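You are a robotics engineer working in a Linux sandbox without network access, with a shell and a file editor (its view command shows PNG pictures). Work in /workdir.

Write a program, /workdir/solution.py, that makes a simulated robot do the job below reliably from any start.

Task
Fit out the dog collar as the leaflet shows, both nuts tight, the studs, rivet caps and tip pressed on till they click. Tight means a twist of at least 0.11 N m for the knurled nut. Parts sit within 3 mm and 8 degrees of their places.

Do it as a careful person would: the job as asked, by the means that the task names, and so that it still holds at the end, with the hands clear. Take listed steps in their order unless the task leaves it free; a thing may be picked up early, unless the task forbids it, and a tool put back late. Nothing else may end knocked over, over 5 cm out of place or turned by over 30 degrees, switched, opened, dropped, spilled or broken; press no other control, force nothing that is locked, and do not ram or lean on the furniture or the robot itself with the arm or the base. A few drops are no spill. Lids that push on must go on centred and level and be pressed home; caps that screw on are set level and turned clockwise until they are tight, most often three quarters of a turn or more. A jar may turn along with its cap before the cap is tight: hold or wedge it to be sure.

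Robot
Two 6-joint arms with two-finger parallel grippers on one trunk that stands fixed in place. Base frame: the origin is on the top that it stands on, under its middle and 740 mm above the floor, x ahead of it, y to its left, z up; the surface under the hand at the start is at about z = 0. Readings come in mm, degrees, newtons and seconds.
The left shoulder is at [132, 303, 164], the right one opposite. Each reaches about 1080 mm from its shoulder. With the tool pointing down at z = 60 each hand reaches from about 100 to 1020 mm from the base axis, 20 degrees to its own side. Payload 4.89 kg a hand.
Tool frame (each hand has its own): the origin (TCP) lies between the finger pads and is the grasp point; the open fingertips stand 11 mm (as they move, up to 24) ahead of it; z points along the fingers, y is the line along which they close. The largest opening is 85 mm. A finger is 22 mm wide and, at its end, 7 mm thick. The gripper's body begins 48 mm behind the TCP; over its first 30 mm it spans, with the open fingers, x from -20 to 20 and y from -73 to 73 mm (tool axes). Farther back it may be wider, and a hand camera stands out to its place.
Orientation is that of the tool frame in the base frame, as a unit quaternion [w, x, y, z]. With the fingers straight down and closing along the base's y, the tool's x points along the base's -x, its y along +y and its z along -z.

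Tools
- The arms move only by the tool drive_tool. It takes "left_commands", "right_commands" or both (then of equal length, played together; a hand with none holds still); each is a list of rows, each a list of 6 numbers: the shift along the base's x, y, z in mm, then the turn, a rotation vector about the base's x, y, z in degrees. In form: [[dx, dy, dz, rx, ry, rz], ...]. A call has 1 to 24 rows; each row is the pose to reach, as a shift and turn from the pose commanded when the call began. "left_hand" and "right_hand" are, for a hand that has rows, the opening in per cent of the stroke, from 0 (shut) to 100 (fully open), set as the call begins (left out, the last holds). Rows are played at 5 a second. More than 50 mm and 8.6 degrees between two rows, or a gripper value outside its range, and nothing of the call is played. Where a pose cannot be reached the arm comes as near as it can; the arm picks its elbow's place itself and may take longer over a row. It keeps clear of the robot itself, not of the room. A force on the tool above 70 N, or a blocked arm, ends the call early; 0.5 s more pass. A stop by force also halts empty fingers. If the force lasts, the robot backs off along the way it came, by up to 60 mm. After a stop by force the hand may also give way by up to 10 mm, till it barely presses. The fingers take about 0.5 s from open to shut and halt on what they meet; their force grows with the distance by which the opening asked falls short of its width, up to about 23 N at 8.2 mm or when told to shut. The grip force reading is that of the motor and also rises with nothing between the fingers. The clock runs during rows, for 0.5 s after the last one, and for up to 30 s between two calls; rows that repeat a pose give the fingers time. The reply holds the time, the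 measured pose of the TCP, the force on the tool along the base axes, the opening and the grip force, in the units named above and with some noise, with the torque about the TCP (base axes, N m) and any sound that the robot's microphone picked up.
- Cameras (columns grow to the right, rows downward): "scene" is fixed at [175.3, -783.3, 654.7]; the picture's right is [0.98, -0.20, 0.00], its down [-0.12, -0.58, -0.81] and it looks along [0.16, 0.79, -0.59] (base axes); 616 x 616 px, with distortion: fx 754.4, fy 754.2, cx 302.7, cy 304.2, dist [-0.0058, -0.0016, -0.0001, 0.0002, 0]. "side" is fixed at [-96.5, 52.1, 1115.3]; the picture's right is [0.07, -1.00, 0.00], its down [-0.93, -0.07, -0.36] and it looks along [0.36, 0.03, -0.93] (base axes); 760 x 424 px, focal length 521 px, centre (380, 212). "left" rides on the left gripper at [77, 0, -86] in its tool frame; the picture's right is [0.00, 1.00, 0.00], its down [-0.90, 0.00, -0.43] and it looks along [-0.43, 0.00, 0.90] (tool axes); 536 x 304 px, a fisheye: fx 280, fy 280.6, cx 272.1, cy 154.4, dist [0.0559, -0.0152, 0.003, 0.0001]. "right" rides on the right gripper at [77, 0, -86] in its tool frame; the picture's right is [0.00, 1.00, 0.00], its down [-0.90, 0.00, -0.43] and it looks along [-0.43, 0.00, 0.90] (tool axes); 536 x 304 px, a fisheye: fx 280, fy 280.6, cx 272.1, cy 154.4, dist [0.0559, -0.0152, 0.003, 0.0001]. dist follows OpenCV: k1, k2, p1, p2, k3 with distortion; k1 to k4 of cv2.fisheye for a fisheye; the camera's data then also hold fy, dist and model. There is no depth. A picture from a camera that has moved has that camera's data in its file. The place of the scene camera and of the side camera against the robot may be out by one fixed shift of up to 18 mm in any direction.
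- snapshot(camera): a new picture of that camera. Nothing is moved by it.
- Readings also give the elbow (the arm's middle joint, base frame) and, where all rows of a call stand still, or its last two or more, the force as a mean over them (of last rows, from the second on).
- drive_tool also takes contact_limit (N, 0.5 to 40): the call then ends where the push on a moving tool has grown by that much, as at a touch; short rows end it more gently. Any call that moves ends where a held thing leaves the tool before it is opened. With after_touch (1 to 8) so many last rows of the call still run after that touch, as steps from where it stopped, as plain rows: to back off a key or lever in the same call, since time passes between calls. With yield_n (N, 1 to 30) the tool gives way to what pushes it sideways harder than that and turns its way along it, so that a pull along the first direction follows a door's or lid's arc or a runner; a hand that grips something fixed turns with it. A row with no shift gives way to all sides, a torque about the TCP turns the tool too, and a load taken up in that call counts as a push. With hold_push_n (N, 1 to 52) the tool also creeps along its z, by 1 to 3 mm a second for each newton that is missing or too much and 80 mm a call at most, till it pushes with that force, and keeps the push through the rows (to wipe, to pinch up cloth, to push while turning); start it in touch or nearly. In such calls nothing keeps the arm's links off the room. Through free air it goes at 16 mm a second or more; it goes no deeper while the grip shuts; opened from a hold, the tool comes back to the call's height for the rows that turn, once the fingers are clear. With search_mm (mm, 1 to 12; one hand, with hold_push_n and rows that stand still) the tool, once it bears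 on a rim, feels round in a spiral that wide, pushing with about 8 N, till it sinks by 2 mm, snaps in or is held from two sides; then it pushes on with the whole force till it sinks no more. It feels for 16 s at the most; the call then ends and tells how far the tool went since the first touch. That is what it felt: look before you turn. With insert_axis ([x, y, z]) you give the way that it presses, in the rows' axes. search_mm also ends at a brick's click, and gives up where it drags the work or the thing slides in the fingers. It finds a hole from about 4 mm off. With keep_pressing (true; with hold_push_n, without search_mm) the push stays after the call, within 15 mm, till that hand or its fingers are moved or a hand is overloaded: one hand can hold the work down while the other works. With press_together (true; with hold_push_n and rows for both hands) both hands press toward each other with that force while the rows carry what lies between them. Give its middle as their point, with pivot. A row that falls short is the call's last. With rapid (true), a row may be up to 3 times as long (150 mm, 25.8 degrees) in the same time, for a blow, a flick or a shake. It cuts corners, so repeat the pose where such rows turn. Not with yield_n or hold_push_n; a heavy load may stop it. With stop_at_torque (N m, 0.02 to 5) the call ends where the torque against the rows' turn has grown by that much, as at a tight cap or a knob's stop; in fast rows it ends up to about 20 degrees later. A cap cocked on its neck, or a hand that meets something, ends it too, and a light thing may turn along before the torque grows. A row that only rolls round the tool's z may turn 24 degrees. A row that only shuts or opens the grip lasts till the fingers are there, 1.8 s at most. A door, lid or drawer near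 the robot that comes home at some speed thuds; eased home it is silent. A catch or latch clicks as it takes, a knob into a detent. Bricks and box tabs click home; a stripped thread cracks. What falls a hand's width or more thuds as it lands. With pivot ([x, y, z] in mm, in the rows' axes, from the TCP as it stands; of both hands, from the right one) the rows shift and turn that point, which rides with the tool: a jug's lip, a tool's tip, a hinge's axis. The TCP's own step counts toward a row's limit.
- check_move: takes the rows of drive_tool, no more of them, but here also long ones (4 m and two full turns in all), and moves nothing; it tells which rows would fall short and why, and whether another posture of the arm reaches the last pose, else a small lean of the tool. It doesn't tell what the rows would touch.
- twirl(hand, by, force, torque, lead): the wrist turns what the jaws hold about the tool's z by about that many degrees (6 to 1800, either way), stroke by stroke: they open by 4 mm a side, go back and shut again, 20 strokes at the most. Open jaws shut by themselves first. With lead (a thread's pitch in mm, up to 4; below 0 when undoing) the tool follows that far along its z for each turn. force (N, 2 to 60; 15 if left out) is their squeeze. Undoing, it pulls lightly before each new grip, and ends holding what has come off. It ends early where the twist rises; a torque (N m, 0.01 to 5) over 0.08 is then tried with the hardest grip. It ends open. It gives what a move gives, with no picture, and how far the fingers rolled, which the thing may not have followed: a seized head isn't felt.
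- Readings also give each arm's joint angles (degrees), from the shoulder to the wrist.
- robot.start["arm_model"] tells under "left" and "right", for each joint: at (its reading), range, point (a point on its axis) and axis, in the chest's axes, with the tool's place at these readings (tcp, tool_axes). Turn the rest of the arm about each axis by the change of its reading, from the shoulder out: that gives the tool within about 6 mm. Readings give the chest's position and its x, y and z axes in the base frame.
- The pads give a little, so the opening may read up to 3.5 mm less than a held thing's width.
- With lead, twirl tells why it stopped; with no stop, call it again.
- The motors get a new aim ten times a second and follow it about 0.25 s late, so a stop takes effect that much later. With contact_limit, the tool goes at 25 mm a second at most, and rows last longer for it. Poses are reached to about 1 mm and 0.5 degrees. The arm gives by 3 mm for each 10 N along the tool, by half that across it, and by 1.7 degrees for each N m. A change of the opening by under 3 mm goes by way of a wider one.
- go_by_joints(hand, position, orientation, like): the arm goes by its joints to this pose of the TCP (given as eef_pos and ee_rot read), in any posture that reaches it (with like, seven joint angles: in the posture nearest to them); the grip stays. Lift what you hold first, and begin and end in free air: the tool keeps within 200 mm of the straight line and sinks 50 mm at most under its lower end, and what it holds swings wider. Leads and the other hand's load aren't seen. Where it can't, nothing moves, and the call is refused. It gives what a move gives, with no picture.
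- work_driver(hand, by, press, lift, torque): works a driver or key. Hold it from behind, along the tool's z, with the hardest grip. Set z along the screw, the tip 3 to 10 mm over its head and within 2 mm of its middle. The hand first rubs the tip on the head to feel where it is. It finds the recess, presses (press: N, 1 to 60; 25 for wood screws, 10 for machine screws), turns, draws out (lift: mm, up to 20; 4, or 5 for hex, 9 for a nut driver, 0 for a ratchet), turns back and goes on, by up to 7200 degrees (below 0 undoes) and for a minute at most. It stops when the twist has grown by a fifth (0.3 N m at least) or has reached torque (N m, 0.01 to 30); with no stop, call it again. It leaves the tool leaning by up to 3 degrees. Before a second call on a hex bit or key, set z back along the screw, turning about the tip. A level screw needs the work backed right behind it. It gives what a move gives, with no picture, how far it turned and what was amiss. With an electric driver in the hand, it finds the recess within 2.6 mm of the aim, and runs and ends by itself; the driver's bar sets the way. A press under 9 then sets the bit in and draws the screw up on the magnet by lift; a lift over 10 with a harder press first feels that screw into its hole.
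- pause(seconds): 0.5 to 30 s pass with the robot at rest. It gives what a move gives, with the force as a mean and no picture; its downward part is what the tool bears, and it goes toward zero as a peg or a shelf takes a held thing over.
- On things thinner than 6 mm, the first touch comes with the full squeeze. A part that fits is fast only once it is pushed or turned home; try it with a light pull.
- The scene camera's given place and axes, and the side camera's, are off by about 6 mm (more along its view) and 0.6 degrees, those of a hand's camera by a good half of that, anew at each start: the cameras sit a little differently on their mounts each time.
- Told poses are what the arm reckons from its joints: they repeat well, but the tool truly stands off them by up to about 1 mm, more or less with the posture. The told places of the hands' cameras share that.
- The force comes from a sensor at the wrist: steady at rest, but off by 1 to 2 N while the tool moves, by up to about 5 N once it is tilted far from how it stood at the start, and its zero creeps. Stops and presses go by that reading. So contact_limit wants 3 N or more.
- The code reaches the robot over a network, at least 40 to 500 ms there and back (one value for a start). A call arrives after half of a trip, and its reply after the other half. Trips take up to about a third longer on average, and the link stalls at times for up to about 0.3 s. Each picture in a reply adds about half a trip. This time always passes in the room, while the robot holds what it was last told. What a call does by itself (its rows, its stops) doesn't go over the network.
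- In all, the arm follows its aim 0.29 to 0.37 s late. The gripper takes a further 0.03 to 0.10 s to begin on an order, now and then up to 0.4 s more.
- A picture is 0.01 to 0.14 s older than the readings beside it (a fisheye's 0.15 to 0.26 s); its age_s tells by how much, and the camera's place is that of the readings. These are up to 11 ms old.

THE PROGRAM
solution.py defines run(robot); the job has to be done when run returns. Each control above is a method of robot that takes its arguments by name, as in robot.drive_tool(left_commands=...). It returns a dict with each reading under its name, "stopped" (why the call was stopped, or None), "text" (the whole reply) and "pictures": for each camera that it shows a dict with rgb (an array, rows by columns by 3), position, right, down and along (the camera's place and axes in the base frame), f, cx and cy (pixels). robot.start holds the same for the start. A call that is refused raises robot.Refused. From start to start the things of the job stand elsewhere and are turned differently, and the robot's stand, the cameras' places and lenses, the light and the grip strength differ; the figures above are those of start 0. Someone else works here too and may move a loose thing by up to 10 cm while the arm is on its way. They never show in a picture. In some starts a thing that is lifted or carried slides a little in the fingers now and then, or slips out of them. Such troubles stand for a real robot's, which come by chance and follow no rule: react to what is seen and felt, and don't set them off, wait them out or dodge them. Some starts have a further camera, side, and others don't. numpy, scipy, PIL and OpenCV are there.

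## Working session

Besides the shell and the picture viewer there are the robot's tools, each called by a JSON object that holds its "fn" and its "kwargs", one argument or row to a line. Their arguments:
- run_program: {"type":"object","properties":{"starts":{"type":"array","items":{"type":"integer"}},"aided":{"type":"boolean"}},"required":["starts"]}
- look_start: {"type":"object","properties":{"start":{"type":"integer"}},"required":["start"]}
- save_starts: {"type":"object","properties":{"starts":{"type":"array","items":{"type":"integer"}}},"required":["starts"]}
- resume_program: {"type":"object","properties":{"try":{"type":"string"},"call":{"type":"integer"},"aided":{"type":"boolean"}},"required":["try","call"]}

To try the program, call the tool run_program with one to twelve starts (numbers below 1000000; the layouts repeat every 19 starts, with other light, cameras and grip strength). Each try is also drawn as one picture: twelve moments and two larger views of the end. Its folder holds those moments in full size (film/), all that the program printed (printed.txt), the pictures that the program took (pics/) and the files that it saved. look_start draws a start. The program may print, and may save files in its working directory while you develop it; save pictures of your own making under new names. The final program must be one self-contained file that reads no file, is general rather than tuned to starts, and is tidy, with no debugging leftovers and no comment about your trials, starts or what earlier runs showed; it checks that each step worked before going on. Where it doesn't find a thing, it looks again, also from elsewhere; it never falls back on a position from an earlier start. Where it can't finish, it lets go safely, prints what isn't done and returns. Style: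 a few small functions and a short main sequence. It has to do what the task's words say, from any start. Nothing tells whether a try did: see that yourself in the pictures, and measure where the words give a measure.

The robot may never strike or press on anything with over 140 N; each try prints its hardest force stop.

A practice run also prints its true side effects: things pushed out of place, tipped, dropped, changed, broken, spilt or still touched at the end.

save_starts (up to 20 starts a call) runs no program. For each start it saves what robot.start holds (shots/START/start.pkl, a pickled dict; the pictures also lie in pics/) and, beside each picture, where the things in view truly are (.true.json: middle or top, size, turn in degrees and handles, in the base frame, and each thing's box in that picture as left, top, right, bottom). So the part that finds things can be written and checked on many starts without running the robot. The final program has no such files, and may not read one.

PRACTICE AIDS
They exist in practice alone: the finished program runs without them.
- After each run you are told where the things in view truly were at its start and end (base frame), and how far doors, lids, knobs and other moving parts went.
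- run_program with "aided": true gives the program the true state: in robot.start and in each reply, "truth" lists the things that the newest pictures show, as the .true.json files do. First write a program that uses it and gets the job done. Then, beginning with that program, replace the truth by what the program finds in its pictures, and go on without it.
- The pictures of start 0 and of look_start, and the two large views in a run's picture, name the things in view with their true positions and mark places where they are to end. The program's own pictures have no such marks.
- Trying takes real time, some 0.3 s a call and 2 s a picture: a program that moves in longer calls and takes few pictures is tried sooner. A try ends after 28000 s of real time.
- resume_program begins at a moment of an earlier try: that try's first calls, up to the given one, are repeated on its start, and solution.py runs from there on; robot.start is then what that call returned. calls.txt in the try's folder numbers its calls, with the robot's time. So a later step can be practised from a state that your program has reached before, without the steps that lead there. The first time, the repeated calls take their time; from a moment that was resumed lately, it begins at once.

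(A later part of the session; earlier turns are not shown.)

{"fn": "run_program", "kwargs": {
  "starts": [101,102,103,104,105,106,107,108,109,110,111,112],
  "aided": true
}}

```text
start 101: the program ran to its end; ended at 854 s after 584 calls; force stops 0; side effects: none; picture: runs/019_start101/film.png
truly, at the start (base frame, mm): buckle middle [257.0, 20.0, 16.0], turned -89.0 degrees; lead ring middle [258.0, -45.0, 16.0], turned -89.0 degrees; cover tab middle [287.0, -122.0, 16.0], turned -89.0 degrees; name plate middle [231.0, -123.0, 15.0], turned -89.0 degrees; knurled nut middle [460.0, 109.0, 5.0], turned -166.0 degrees; rivet cap middle [183.0, -415.0, 5.0], turned -176.0 degrees; knurled nut middle [370.0, 152.0, 5.0], turned 8.0 degrees; rivet cap middle [342.0, -71.0, 5.0], turned 4.0 degrees; stone stud middle [232.0, -275.0, 7.0], turned 63.0 degrees; cone stud middle [282.0, -330.0, 9.0], turned 172.0 degrees; stone stud middle [295.0, -602.0, 7.0], turned -37.0 degrees; stone stud middle [217.0, -344.0, 7.0], turned -23.0 degrees; cone stud middle [274.0, -214.0, 9.0], turned -66.0 degrees; stone stud middle [264.0, -456.0, 7.0], turned 148.0 degrees; strap tip middle [171.0, -514.0, 5.0], turned -41.0 degrees; pattern card middle [646.0, -139.0, 76.0], turned -93.0 degrees
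truly, at the end (base frame, mm): buckle middle [393.0, -12.0, 20.0], turned 90.0 degrees; lead ring middle [394.0, -122.0, 20.0], turned -90.0 degrees; cover tab middle [395.0, -68.0, 25.0], turned 90.0 degrees; name plate middle [395.0, -280.0, 19.0], turned 90.0 degrees; knurled nut middle [395.0, -45.0, 33.0], turned -54.0 degrees; rivet cap middle [395.0, -248.0, 25.0], turned -85.0 degrees; knurled nut middle [395.0, -89.0, 33.0], turned 120.0 degrees; rivet cap middle [395.0, -312.0, 25.0], turned 95.0 degrees; stone stud middle [395.0, -155.0, 24.0], turned 153.0 degrees; cone stud middle [395.0, -373.0, 26.0], turned -99.0 degrees; stone stud middle [395.0, -219.0, 24.0], turned 55.0 degrees; stone stud middle [395.0, -341.0, 24.0], turned 52.0 degrees; cone stud middle [395.0, -187.0, 26.0], turned 24.0 degrees; stone stud middle [395.0, -405.0, 24.0], turned -122.0 degrees; strap tip middle [396.0, -504.0, 18.0], turned -90.0 degrees; parts rest middle [258.0, -62.0, 7.0], turned -89.0 degrees
real 798 from 20:02:31

start 102: the program ran to its end; ended at 726 s after 452 calls; force stops 0; side effects: none; picture: runs/019_start102/film.png
truly, at the start (base frame, mm): buckle middle [265.0, 78.0, 16.0], turned -110.0 degrees; lead ring middle [243.0, 18.0, 16.0], turned -110.0 degrees; cover tab middle [242.0, -64.0, 16.0], turned -110.0 degrees; name plate middle [190.0, -45.0, 15.0], turned -110.0 degrees; knurled nut middle [506.0, -18.0, 5.0], turned -65.0 degrees; rivet cap middle [484.0, 102.0, 5.0], turned -63.0 degrees; knurled nut middle [369.0, 181.0, 5.0], turned 67.0 degrees; rivet cap middle [191.0, -207.0, 5.0], turned 48.0 degrees; stone stud middle [481.0, -113.0, 7.0], turned 89.0 degrees; cone stud middle [531.0, -196.0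, 9.0], turned 32.0 degrees; stone stud middle [296.0, -169.0, 7.0], turned 83.0 degrees; stone stud middle [188.0, -453.0, 7.0], turned -155.0 degrees; cone stud middle [451.0, -170.0, 9.0], turned -73.0 degrees; stone stud middle [495.0, -177.0, 7.0], turned 58.0 degrees; strap tip middle [270.0, -223.0, 5.0], turned -156.0 degrees; leaflet middle [596.0, -462.0, 133.0], turned -89.0 degrees
truly, at the end (base frame, mm): buckle middle [396.0, 88.0, 20.0], turned 90.0 degrees; lead ring middle [395.0, -22.0, 20.0], turned -90.0 degrees; cover tab middle [395.0, 32.0, 25.0], turned 92.0 degrees; name plate middle [396.0, -181.0, 19.0], turned 91.0 degrees; knurled nut middle [395.0, 10.0, 33.0], turned 27.0 degrees; rivet cap middle [395.0, -149.0, 25.0], turned 27.0 degrees; knurled nut middle [395.0, 54.0, 33.0], turned -153.0 degrees; rivet cap middle [395.0, -213.0, 25.0], turned 138.0 degrees; stone stud middle [395.0, -306.0, 24.0], turned 179.0 degrees; cone stud middle [395.0, -274.0, 26.0], turned 122.0 degrees; stone stud middle [395.0, -120.0, 24.0], turned 172.0 degrees; stone stud middle [395.0, -242.0, 24.0], turned -65.0 degrees; cone stud middle [395.0, -88.0, 26.0], turned 17.0 degrees; stone stud middle [395.0, -56.0, 24.0], turned 148.0 degrees; strap tip middle [395.0, -404.0, 19.0], turned -90.0 degrees; parts rest middle [237.0, 2.0, 7.0], turned -110.0 degrees
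real 762 from 20:01:36

start 103: the program ran to its end; ended at 807 s after 492 calls; force stops 0; side effects: none; picture: runs/019_start103/film.png
truly, at the start (base frame, mm): buckle middle [183.0, 302.0, 16.0], turned -90.0 degrees; lead ring middle [183.0, 238.0, 16.0], turned -90.0 degrees; cover tab middle [210.0, 160.0, 16.0], turned -90.0 degrees; name plate middle [154.0, 161.0, 15.0], turned -90.0 degrees; knurled nut middle [221.0, 367.0, 5.0], turned -38.0 degrees; rivet cap middle [365.0, 103.0, 5.0], turned 110.0 degrees; knurled nut middle [393.0, 292.0, 5.0], turned -156.0 degrees; rivet cap middle [49.0, 220.0, 5.0], turned -55.0 degrees; stone stud middle [397.0, -10.0, 7.0], turned 165.0 degrees; cone stud middle [405.0, 181.0, 9.0], turned -179.0 degrees; stone stud middle [124.0, 61.0, 7.0], turned 85.0 degrees; stone stud middle [80.0, 104.0, 7.0], turned 78.0 degrees; cone stud middle [116.0, -90.0, 9.0], turned 59.0 degrees; stone stud middle [172.0, -159.0, 7.0], turned -164.0 degrees; strap tip middle [416.0, 11.0, 5.0], turned 36.0 degrees; pattern card middle [494.0, 620.0, 76.0], turned -90.0 degrees
truly, at the end (base frame, mm): buckle middle [296.0, 288.0, 20.0], turned -90.0 degrees; lead ring middle [296.0, 178.0, 20.0], turned -90.0 degrees; cover tab middle [296.0, 232.0, 25.0], turned 90.0 degrees; name plate middle [295.0, 19.0, 19.0], turned 90.0 degrees; knurled nut middle [295.0, 210.0, 33.0], turned 69.0 degrees; rivet cap middle [295.0, 51.0, 25.0], turned -160.0 degrees; knurled nut middle [296.0, 254.0, 33.0], turned -35.0 degrees; rivet cap middle [295.0, -13.0, 25.0], turned 34.0 degrees; stone stud middle [295.0, -106.0, 24.0], turned -151.0 degrees; cone stud middle [295.0, 112.0, 26.0], turned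 -89.0 degrees; stone stud middle [295.0, -42.0, 24.0], turned 174.0 degrees; stone stud middle [295.0, 80.0, 24.0], turned 167.0 degrees; cone stud middle [295.0, -74.0, 26.0], turned 149.0 degrees; stone stud middle [295.0, 144.0, 24.0], turned -74.0 degrees; strap tip middle [294.0, -204.0, 19.0], turned -90.0 degrees; collar strap middle [295.0, 47.0, 22.0], turned -90.0 degrees
buckle the buckle is not in its place
real 805 from 20:00:54

start 104: the program ran to its end; ended at 332 s after 243 calls; force stops 0; side effects: none; picture: runs/019_start104/film.png
truly, at the start (base frame, mm): buckle middle [270.0, 286.0, 16.0], turned -89.0 degrees; lead ring middle [271.0, 222.0, 16.0], turned -89.0 degrees; cover tab middle [299.0, 145.0, 16.0], turned -89.0 degrees; name plate middle [243.0, 144.0, 15.0], turned -89.0 degrees; knurled nut middle [155.0, 218.0, 5.0], turned 90.0 degrees; rivet cap middle [343.0, 45.0, 5.0], turned 30.0 degrees; knurled nut middle [473.0, 276.0, 5.0], turned 19.0 degrees; rivet cap middle [349.0, 186.0, 5.0], turned 154.0 degrees; stone stud middle [228.0, 2.0, 7.0], turned -122.0 degrees; cone stud middle [414.0, -324.0, 9.0], turned 119.0 degrees; stone stud middle [197.0, -273.0, 7.0], turned 15.0 degrees; stone stud middle [523.0, 132.0, 7.0], turned -69.0 degrees; cone stud middle [174.0, -70.0, 9.0], turned -113.0 degrees; stone stud middle [527.0, 45.0, 7.0], turned 26.0 degrees; strap tip middle [144.0, -226.0, 5.0], turned 162.0 degrees; pattern card middle [626.0, 184.0, 76.0], turned -89.0 degrees
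truly, at the end (base frame, mm): buckle middle [395.0, 289.0, 20.0], turned 90.0 degrees; lead ring middle [393.0, 179.0, 20.0], turned -90.0 degrees; cover tab middle [395.0, 232.0, 25.0], turned 90.0 degrees; name plate middle [243.0, 144.0, 15.0], turned -89.0 degrees; knurled nut middle [395.0, 255.0, 33.0], turned -155.0 degrees; rivet cap middle [343.0, 45.0, 5.0], turned 30.0 degrees; knurled nut middle [433.0, 372.0, 5.0], turned 30.0 degrees; rivet cap middle [349.0, 186.0, 5.0], turned 154.0 degrees; stone stud middle [228.0, 2.0, 7.0], turned -122.0 degrees; cone stud middle [414.0, -324.0, 9.0], turned 119.0 degrees; stone stud middle [197.0, -273.0, 7.0], turned 15.0 degrees; stone stud middle [523.0, 132.0, 7.0], turned -69.0 degrees; cone stud middle [174.0, -70.0, 9.0], turned -113.0 degrees; stone stud middle [527.0, 45.0, 7.0], turned 26.0 degrees; strap tip middle [144.0, -226.0, 5.0], turned 162.0 degrees; letter a type middle [365.0, 510.0, 13.0], turned 86.0 degrees
knurled nut the part slipped out of the fingers
uple)) and len(x) and isinstance(np.ravel(x)[0], (float, np.floating)): return np.round(np.array(x, float), 2).tolist()
                                                                          ~~~~~~~~^^^
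    return asanyarray(a).ravel(order=order)
           ~~~~~~~~~~^^^
ValueError: setting an array element with a sequence. The requested array has an inhomogeneous shape after 2 dimensions. The detected shape was (2, 2) + inhomogeneous part.

real 384 from 20:02:27

start 105: the program ran to its end; ended at 322 s after 185 calls; force stops 0; side effects: none; picture: runs/019_start105/film.png
truly, at the start (base frame, mm): buckle middle [244.0, 197.0, 16.0], turned -77.0 degrees; lead ring middle [258.0, 135.0, 16.0], turned -77.0 degrees; cover tab middle [303.0, 65.0, 16.0], turned -77.0 degrees; name plate middle [248.0, 53.0, 15.0], turned -77.0 degrees; knurled nut middle [446.0, 282.0, 5.0], turned -27.0 degrees; rivet cap middle [509.0, -55.0, 5.0], turned 30.0 degrees; knurled nut middle [471.0, -62.0, 5.0], turned 64.0 degrees; rivet cap middle [301.0, -197.0, 5.0], turned -62.0 degrees; stone stud middle [333.0, -93.0, 7.0], turned -73.0 degrees; cone stud middle [302.0, -151.0, 9.0], turned -6.0 degrees; stone stud middle [126.0, -162.0, 7.0], turned -140.0 degrees; stone stud middle [142.0, 97.0, 7.0], turned -41.0 degrees; cone stud middle [257.0, -254.0, 9.0], turned 59.0 degrees; stone stud middle [161.0, -96.0, 7.0], turned 159.0 degrees; strap tip middle [274.0, -51.0, 5.0], turned 138.0 degrees; leaflet middle [602.0, -353.0, 133.0], turned -95.0 degrees
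truly, at the end (base frame, mm): buckle middle [395.0, 189.0, 20.0], turned 90.0 degrees; lead ring middle [394.0, 79.0, 20.0], turned -90.0 degrees; cover tab middle [170.0, 36.0, 3.0], turned -1.0 degrees; name plate middle [248.0, 53.0, 15.0], turned -77.0 degrees; knurled nut middle [446.0, 282.0, 5.0], turned -27.0 degrees; rivet cap middle [509.0, -55.0, 5.0], turned 30.0 degrees; knurled nut middle [471.0, -62.0, 5.0], turned 64.0 degrees; rivet cap middle [301.0, -197.0, 5.0], turned -62.0 degrees; stone stud middle [333.0, -93.0, 7.0], turned -73.0 degrees; cone stud middle [302.0, -151.0, 9.0], turned -6.0 degrees; stone stud middle [126.0, -162.0, 7.0], turned -140.0 degrees; stone stud middle [142.0, 97.0, 7.0], turned -41.0 degrees; cone stud middle [257.0, -254.0, 9.0], turned 59.0 degrees; stone stud middle [161.0, -96.0, 7.0], turned 159.0 degrees; strap tip middle [274.0, -51.0, 5.0], turned 138.0 degrees; collar strap middle [395.0, -52.0, 22.0], turned -90.0 degrees
lead ring the lead ring has slid in the fingers
cover tab the cover tab has slid in the fingers
cover tab the cover tab has slid in the fingers
cover tab the cover tab has slid in the fingers
cover tab the cover tab has slid in the fingers
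cover tab the cover tab has slid in the fingers
cover tab the cover tab has slid in the fingers
Stopped: the cover tab has slid in the fingers. Not fitted: cover tab, knurled nut, knurled nut, name plate, rivet cap, rivet cap, teal stud, cone stud, red stud, red stud, cone stud, teal stud, strap tip
real 377 from 20:01:43

start 106: the program ran to its end; ended at 690 s after 457 calls; force stops 0; side effects: none; picture: runs/019_start106/film.png
truly, at the start (base frame, mm): buckle middle [244.0, 258.0, 16.0], turned -87.0 degrees; lead ring middle [247.0, 194.0, 16.0], turned -87.0 degrees; cover tab middle [279.0, 118.0, 16.0], turned -87.0 degrees; name plate middle [223.0, 115.0, 15.0], turned -87.0 degrees; knurled nut middle [501.0, 173.0, 5.0], turned -89.0 degrees; rivet cap middle [467.0, -131.0, 5.0], turned -153.0 degrees; knurled nut middle [336.0, 77.0, 5.0], turned -116.0 degrees; rivet cap middle [297.0, -23.0, 5.0], turned -107.0 degrees; stone stud middle [242.0, -83.0, 7.0], turned 30.0 degrees; cone stud middle [276.0, -151.0, 9.0], turned -103.0 degrees; stone stud middle [100.0, -167.0, 7.0], turned -11.0 degrees; stone stud middle [207.0, -233.0, 7.0], turned -143.0 degrees; cone stud middle [278.0, -89.0, 9.0], turned -140.0 degrees; stone stud middle [190.0, -336.0, 7.0], turned -62.0 degrees; strap tip middle [256.0, -197.0, 5.0], turned 87.0 degrees; leaflet middle [602.0, -307.0, 133.0], turned -91.0 degrees
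truly, at the end (base frame, mm): buckle middle [394.0, 240.0, 20.0], turned 90.0 degrees; lead ring middle [394.0, 129.0, 20.0], turned -91.0 degrees; cover tab middle [395.0, 183.0, 25.0], turned 90.0 degrees; name plate middle [395.0, -29.0, 19.0], turned 90.0 degrees; knurled nut middle [395.0, 161.0, 33.0], turned 31.0 degrees; rivet cap middle [395.0, 2.0, 25.0], turned -65.0 degrees; knurled nut middle [395.0, 205.0, 33.0], turned 6.0 degrees; rivet cap middle [395.0, -62.0, 25.0], turned -18.0 degrees; stone stud middle [395.0, 95.0, 24.0], turned 120.0 degrees; cone stud middle [395.0, 63.0, 26.0], turned -14.0 degrees; stone stud middle [395.0, -91.0, 24.0], turned 76.0 degrees; stone stud middle [395.0, 31.0, 24.0], turned -54.0 degrees; cone stud middle [395.0, -123.0, 26.0], turned -50.0 degrees; stone stud middle [395.0, -155.0, 24.0], turned 14.0 degrees; strap tip middle [394.0, -253.0, 19.0], turned -90.0 degrees; collar strap middle [395.0, -2.0, 22.0], turned -90.0 degrees
real 703 from 20:02:36

start 107: the program ran to its end; ended at 809 s after 473 calls; force stops 0; side effects: none; picture: runs/019_start107/film.png
truly, at the start (base frame, mm): buckle middle [171.0, 179.0, 16.0], turned -67.0 degrees; lead ring middle [196.0, 120.0, 16.0], turned -67.0 degrees; cover tab middle [252.0, 60.0, 16.0], turned -67.0 degrees; name plate middle [200.0, 38.0, 15.0], turned -67.0 degrees; knurled nut middle [251.0, 296.0, 5.0], turned 92.0 degrees; rivet cap middle [478.0, -44.0, 5.0], turned 105.0 degrees; knurled nut middle [492.0, 181.0, 5.0], turned 79.0 degrees; rivet cap middle [286.0, -74.0, 5.0], turned -39.0 degrees; stone stud middle [324.0, 2.0, 7.0], turned 169.0 degrees; cone stud middle [162.0, -198.0, 9.0], turned 8.0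 degrees; stone stud middle [271.0, -116.0, 7.0], turned -154.0 degrees; stone stud middle [467.0, -264.0, 7.0], turned 131.0 degrees; cone stud middle [363.0, -323.0, 9.0], turned 176.0 degrees; stone stud middle [478.0, 16.0, 7.0], turned -6.0 degrees; strap tip middle [174.0, -74.0, 5.0], turned -175.0 degrees; leaflet middle [618.0, -333.0, 133.0], turned -87.0 degrees
truly, at the end (base frame, mm): buckle middle [395.0, 239.0, 20.0], turned 90.0 degrees; lead ring middle [395.0, 129.0, 20.0], turned -90.0 degrees; cover tab middle [395.0, 183.0, 25.0], turned 90.0 degrees; name plate middle [395.0, -29.0, 19.0], turned 90.0 degrees; knurled nut middle [395.0, 161.0, 33.0], turned -152.0 degrees; rivet cap middle [395.0, 2.0, 25.0], turned -164.0 degrees; knurled nut middle [395.0, 205.0, 33.0], turned -164.0 degrees; rivet cap middle [395.0, -62.0, 25.0], turned 50.0 degrees; stone stud middle [395.0, -155.0, 24.0], turned -103.0 degrees; cone stud middle [395.0, 63.0, 26.0], turned 99.0 degrees; stone stud middle [395.0, 31.0, 24.0], turned -64.0 degrees; stone stud middle [395.0, -91.0, 24.0], turned -140.0 degrees; cone stud middle [395.0, -123.0, 26.0], turned -95.0 degrees; stone stud middle [395.0, 95.0, 24.0], turned 83.0 degrees; strap tip middle [395.0, -253.0, 18.0], turned -90.0 degrees; collar strap middle [395.0, -2.0, 22.0], turned -90.0 degrees
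lead ring the lead ring has slid in the fingers
real 793 from 20:01:26

start 108: the program ran to its end; ended at 1275 s after 678 calls; force stops 0; side effects: none; picture: runs/019_start108/film.png
truly, at the start (base frame, mm): buckle middle [161.0, 285.0, 16.0], turned -95.0 degrees; lead ring middle [155.0, 221.0, 16.0], turned -95.0 degrees; cover tab middle [176.0, 141.0, 16.0], turned -95.0 degrees; name plate middle [120.0, 147.0, 15.0], turned -95.0 degrees; knurled nut middle [353.0, 84.0, 5.0], turned 143.0 degrees; rivet cap middle [392.0, 293.0, 5.0], turned -87.0 degrees; knurled nut middle [382.0, 202.0, 5.0], turned -7.0 degrees; rivet cap middle [227.0, 408.0, 5.0], turned -75.0 degrees; stone stud middle [83.0, -19.0, 7.0], turned 144.0 degrees; cone stud middle [403.0, 36.0, 9.0], turned 9.0 degrees; stone stud middle [183.0, -84.0, 7.0], turned -31.0 degrees; stone stud middle [403.0, 112.0, 7.0], turned -126.0 degrees; cone stud middle [59.0, 147.0, 9.0], turned -114.0 degrees; stone stud middle [166.0, 29.0, 7.0], turned 41.0 degrees; strap tip middle [190.0, -24.0, 5.0], turned -20.0 degrees; pattern card middle [494.0, 620.0, 76.0], turned -90.0 degrees
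truly, at the end (base frame, mm): buckle middle [294.0, 289.0, 20.0], turned 90.0 degrees; lead ring middle [295.0, 179.0, 20.0], turned -91.0 degrees; cover tab middle [294.0, 234.0, 25.0], turned 90.0 degrees; name plate middle [294.0, 21.0, 19.0], turned 90.0 degrees; knurled nut middle [295.0, 211.0, 33.0], turned -106.0 degrees; rivet cap middle [295.0, 52.0, 25.0], turned 3.0 degrees; knurled nut middle [295.0, 255.0, 33.0], turned 106.0 degrees; rivet cap middle [295.0, -12.0, 25.0], turned 9.0 degrees; stone stud middle [83.0, -19.0, 7.0], turned 144.0 degrees; cone stud middle [295.0, -73.0, 26.0], turned 100.0 degrees; stone stud middle [295.0, -41.0, 24.0], turned 59.0 degrees; stone stud middle [295.0, 81.0, 24.0], turned -36.0 degrees; cone stud middle [295.0, 113.0, 26.0], turned -24.0 degrees; stone stud middle [295.0, 145.0, 24.0], turned 131.0 degrees; strap tip middle [190.0, -24.0, 5.0], turned -20.0 degrees; collar strap middle [295.0, 48.0, 22.0], turned -90.0 degrees
teal stud no teal stud could be taken up
teal stud no teal stud could be taken up
teal stud no teal stud could be taken up
teal stud no teal stud could be taken up
teal stud no teal stud could be taken up
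teal stud no teal stud could be taken up
Stopped: no teal stud could be taken up. Not fitted: teal stud, strap tip
real 1001 from 20:02:34

start 109: the program ran to its end; ended at 756 s after 467 calls; force stops 0; side effects: none; picture: runs/019_start109/film.png
truly, at the start (base frame, mm): buckle middle [205.0, 144.0, 16.0], turned -121.0 degrees; lead ring middle [171.0, 89.0, 16.0], turned -121.0 degrees; cover tab middle [154.0, 8.0, 16.0], turned -121.0 degrees; name plate middle [107.0, 37.0, 15.0], turned -121.0 degrees; knurled nut middle [405.0, 115.0, 5.0], turned -149.0 degrees; rivet cap middle [210.0, -123.0, 5.0], turned 151.0 degrees; knurled nut middle [448.0, 97.0, 5.0], turned -129.0 degrees; rivet cap middle [128.0, -196.0, 5.0], turned 100.0 degrees; stone stud middle [410.0, 5.0, 7.0], turned 159.0 degrees; cone stud middle [274.0, -107.0, 9.0], turned -66.0 degrees; stone stud middle [198.0, -89.0, 7.0], turned -26.0 degrees; stone stud middle [13.0, -117.0, 7.0], turned -119.0 degrees; cone stud middle [421.0, -45.0, 9.0], turned -159.0 degrees; stone stud middle [249.0, -162.0, 7.0], turned -77.0 degrees; strap tip middle [329.0, -388.0, 5.0], turned 48.0 degrees; leaflet middle [535.0, -313.0, 133.0], turned -95.0 degrees
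truly, at the end (base frame, mm): buckle middle [343.0, 238.0, 20.0], turned 90.0 degrees; lead ring middle [343.0, 128.0, 20.0], turned -90.0 degrees; cover tab middle [344.0, 183.0, 25.0], turned 90.0 degrees; name plate middle [345.0, -30.0, 19.0], turned 91.0 degrees; knurled nut middle [345.0, 161.0, 33.0], turned -32.0 degrees; rivet cap middle [345.0, 2.0, 25.0], turned -119.0 degrees; knurled nut middle [345.0, 205.0, 33.0], turned -12.0 degrees; rivet cap middle [345.0, -62.0, 25.0], turned -169.0 degrees; stone stud middle [345.0, 95.0, 24.0], turned -111.0 degrees; cone stud middle [345.0, 63.0, 26.0], turned 22.0 degrees; stone stud middle [345.0, 31.0, 24.0], turned 64.0 degrees; stone stud middle [345.0, -91.0, 24.0], turned -29.0 degrees; cone stud middle [345.0, -123.0, 26.0], turned -69.0 degrees; stone stud middle [345.0, -155.0, 24.0], turned 14.0 degrees; strap tip middle [345.0, -254.0, 19.0], turned -90.0 degrees; collar strap middle [345.0, -3.0, 22.0], turned -90.0 degrees
cone stud the cone stud has slid in the fingers
real 766 from 20:00:56

start 110: the program ran to its end; ended at 900 s after 484 calls; force stops 0; side effects: none; picture: runs/019_start110/film.png
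truly, at the start (base frame, mm): buckle middle [277.0, 79.0, 16.0], turned -89.0 degrees; lead ring middle [278.0, 15.0, 16.0], turned -89.0 degrees; cover tab middle [307.0, -62.0, 16.0], turned -89.0 degrees; name plate middle [251.0, -63.0, 15.0], turned -89.0 degrees; knurled nut middle [407.0, 201.0, 5.0], turned 83.0 degrees; rivet cap middle [196.0, 62.0, 5.0], turned -123.0 degrees; knurled nut middle [254.0, 190.0, 5.0], turned 119.0 degrees; rivet cap middle [136.0, -147.0, 5.0], turned 140.0 degrees; stone stud middle [298.0, -360.0, 7.0], turned 156.0 degrees; cone stud middle [244.0, -226.0, 9.0], turned 2.0 degrees; stone stud middle [222.0, -273.0, 7.0], turned -119.0 degrees; stone stud middle [177.0, -403.0, 7.0], turned -95.0 degrees; cone stud middle [156.0, -46.0, 9.0], turned -78.0 degrees; stone stud middle [293.0, -215.0, 7.0], turned -87.0 degrees; strap tip middle [111.0, -301.0, 5.0], turned -106.0 degrees; leaflet middle [582.0, -478.0, 133.0], turned -90.0 degrees
truly, at the end (base frame, mm): buckle middle [396.0, 89.0, 20.0], turned 89.0 degrees; lead ring middle [397.0, -21.0, 20.0], turned -89.0 degrees; cover tab middle [395.0, 33.0, 25.0], turned 91.0 degrees; name plate middle [395.0, -179.0, 19.0], turned 90.0 degrees; knurled nut middle [395.0, 55.0, 33.0], turned -170.0 degrees; rivet cap middle [395.0, -212.0, 25.0], turned -33.0 degrees; knurled nut middle [395.0, 11.0, 33.0], turned -136.0 degrees; rivet cap middle [395.0, -148.0, 25.0], turned -130.0 degrees; stone stud middle [395.0, -55.0, 24.0], turned -114.0 degrees; cone stud middle [395.0, -273.0, 26.0], turned 92.0 degrees; stone stud middle [395.0, -119.0, 24.0], turned -29.0 degrees; stone stud middle [395.0, -241.0, 24.0], turned -29.0 degrees; cone stud middle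 [395.0, -87.0, 26.0], turned 13.0 degrees; stone stud middle [395.0, -305.0, 24.0], turned 3.0 degrees; strap tip middle [395.0, -404.0, 19.0], turned -90.0 degrees; parts rest middle [278.0, -3.0, 7.0], turned -89.0 degrees
real 850 from 20:01:41

start 111: the program ran to its end; ended at 431 s after 160 calls; force stops 0; side effects: none; picture: runs/019_start111/film.png
truly, at the start (base frame, mm): buckle middle [270.0, 222.0, 16.0], turned -90.0 degrees; lead ring middle [270.0, 158.0, 16.0], turned -90.0 degrees; cover tab middle [298.0, 80.0, 16.0], turned -90.0 degrees; name plate middle [242.0, 80.0, 15.0], turned -90.0 degrees; knurled nut middle [480.0, 6.0, 5.0], turned -31.0 degrees; rivet cap middle [114.0, 66.0, 5.0], turned -3.0 degrees; knurled nut middle [492.0, -124.0, 5.0], turned 74.0 degrees; rivet cap middle [474.0, 80.0, 5.0], turned 35.0 degrees; stone stud middle [480.0, -196.0, 7.0], turned 125.0 degrees; cone stud middle [521.0, 80.0, 9.0], turned 67.0 degrees; stone stud middle [177.0, -106.0, 7.0], turned 161.0 degrees; stone stud middle [237.0, -86.0, 7.0], turned 47.0 degrees; cone stud middle [253.0, -257.0, 9.0], turned 55.0 degrees; stone stud middle [134.0, -127.0, 7.0], turned 136.0 degrees; strap tip middle [322.0, -388.0, 5.0], turned 73.0 degrees; leaflet middle [623.0, -309.0, 133.0], turned -92.0 degrees
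truly, at the end (base frame, mm): buckle middle [270.0, 222.0, 16.0], turned -90.0 degrees; lead ring middle [270.0, 158.0, 16.0], turned -90.0 degrees; cover tab middle [298.0, 80.0, 16.0], turned -90.0 degrees; name plate middle [242.0, 80.0, 15.0], turned -90.0 degrees; knurled nut middle [480.0, 6.0, 5.0], turned -31.0 degrees; rivet cap middle [114.0, 66.0, 5.0], turned -3.0 degrees; knurled nut middle [492.0, -124.0, 5.0], turned 74.0 degrees; rivet cap middle [474.0, 80.0, 5.0], turned 35.0 degrees; stone stud middle [480.0, -196.0, 7.0], turned 125.0 degrees; cone stud middle [521.0, 80.0, 9.0], turned 67.0 degrees; stone stud middle [177.0, -106.0, 7.0], turned 161.0 degrees; stone stud middle [237.0, -86.0, 7.0], turned 47.0 degrees; cone stud middle [253.0, -257.0, 9.0], turned 55.0 degrees; stone stud middle [134.0, -127.0, 7.0], turned 136.0 degrees; strap tip middle [322.0, -388.0, 5.0], turned 73.0 degrees; collar strap middle [395.0, -52.0, 22.0], turned -90.0 degrees
buckle no buckle could be taken up
buckle no buckle could be taken up
buckle no buckle could be taken up
buckle no buckle could be taken up
buckle no buckle could be taken up
buckle no buckle could be taken up
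Stopped: no buckle could be taken up. Not fitted: buckle, lead ring, cover tab, knurled nut, knurled nut, name plate, rivet cap, rivet cap, teal stud, cone stud, red stud, red stud, cone stud, teal stud, strap tip
real 544 from 20:00:54

start 112: the program ran to its end; ended at 589 s after 281 calls; force stops 0; side effects: none; picture: runs/019_start112/film.png
truly, at the start (base frame, mm): buckle middle [275.0, 202.0, 16.0], turned -90.0 degrees; lead ring middle [275.0, 138.0, 16.0], turned -90.0 degrees; cover tab middle [303.0, 60.0, 16.0], turned -90.0 degrees; name plate middle [247.0, 60.0, 15.0], turned -90.0 degrees; knurled nut middle [506.0, 239.0, 5.0], turned 171.0 degrees; rivet cap middle [463.0, 46.0, 5.0], turned 88.0 degrees; knurled nut middle [472.0, 184.0, 5.0], turned -136.0 degrees; rivet cap middle [273.0, -172.0, 5.0], turned -168.0 degrees; stone stud middle [481.0, 112.0, 7.0], turned 105.0 degrees; cone stud middle [152.0, 86.0, 9.0], turned -153.0 degrees; stone stud middle [297.0, -263.0, 7.0], turned -57.0 degrees; stone stud middle [134.0, -57.0, 7.0], turned -48.0 degrees; cone stud middle [221.0, -206.0, 9.0], turned -42.0 degrees; stone stud middle [307.0, -36.0, 7.0], turned -134.0 degrees; strap tip middle [296.0, -87.0, 5.0], turned -16.0 degrees; letter n type middle [440.0, 410.0, 13.0], turned -94.0 degrees
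truly, at the end (base frame, mm): buckle middle [245.0, 203.0, 8.0], turned -91.0 degrees; lead ring middle [274.0, 137.0, 16.0], turned -91.0 degrees; cover tab middle [301.0, 59.0, 16.0], turned -91.0 degrees; name plate middle [245.0, 60.0, 15.0], turned -91.0 degrees; knurled nut middle [506.0, 239.0, 5.0], turned 171.0 degrees; rivet cap middle [463.0, 46.0, 5.0], turned 88.0 degrees; knurled nut middle [472.0, 184.0, 5.0], turned -136.0 degrees; rivet cap middle [273.0, -172.0, 5.0], turned -168.0 degrees; stone stud middle [481.0, 112.0, 7.0], turned 105.0 degrees; cone stud middle [152.0, 86.0, 9.0], turned -153.0 degrees; stone stud middle [297.0, -263.0, 7.0], turned -57.0 degrees; stone stud middle [134.0, -57.0, 7.0], turned -48.0 degrees; cone stud middle [221.0, -206.0, 9.0], turned -42.0 degrees; stone stud middle [307.0, -36.0, 7.0], turned -134.0 degrees; strap tip middle [296.0, -87.0, 5.0], turned -16.0 degrees; collar strap middle [395.0, -52.0, 22.0], turned -90.0 degrees
buckle no buckle could be taken up
buckle no buckle could be taken up
buckle no buckle could be taken up
buckle no buckle could be taken up
buckle no buckle could be taken up
buckle no buckle could be taken up
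Stopped: no buckle could be taken up. Not fitted: buckle, lead ring, cover tab, knurled nut, knurled nut, name plate, rivet cap, rivet cap, teal stud, cone stud, red stud, red stud, cone stud, teal stud, strap tip
real 692 from 20:00:56
```

```bash
cd /workdir && wc -l vision.py motion.py job.py debug.py && cat build.sh
```

```text
  319 vision.py
   89 motion.py
  448 job.py
   39 debug.py
  895 total
#!/bin/sh
# usage: build.sh parts...  -> solution.py
for f in "$@"; do cat $f; echo; echo; done | cat -s | python3 -c "
import sys,re
s=sys.stdin.read()
s=re.sub(r'\n\n(?=(def |class |@dataclass))', '\n\n\n', s)
open('/workdir/solution.py','w').write(s.rstrip()+'\n')"
python3 -m py_compile /workdir/solution.py && wc -l /workdir/solution.py
```

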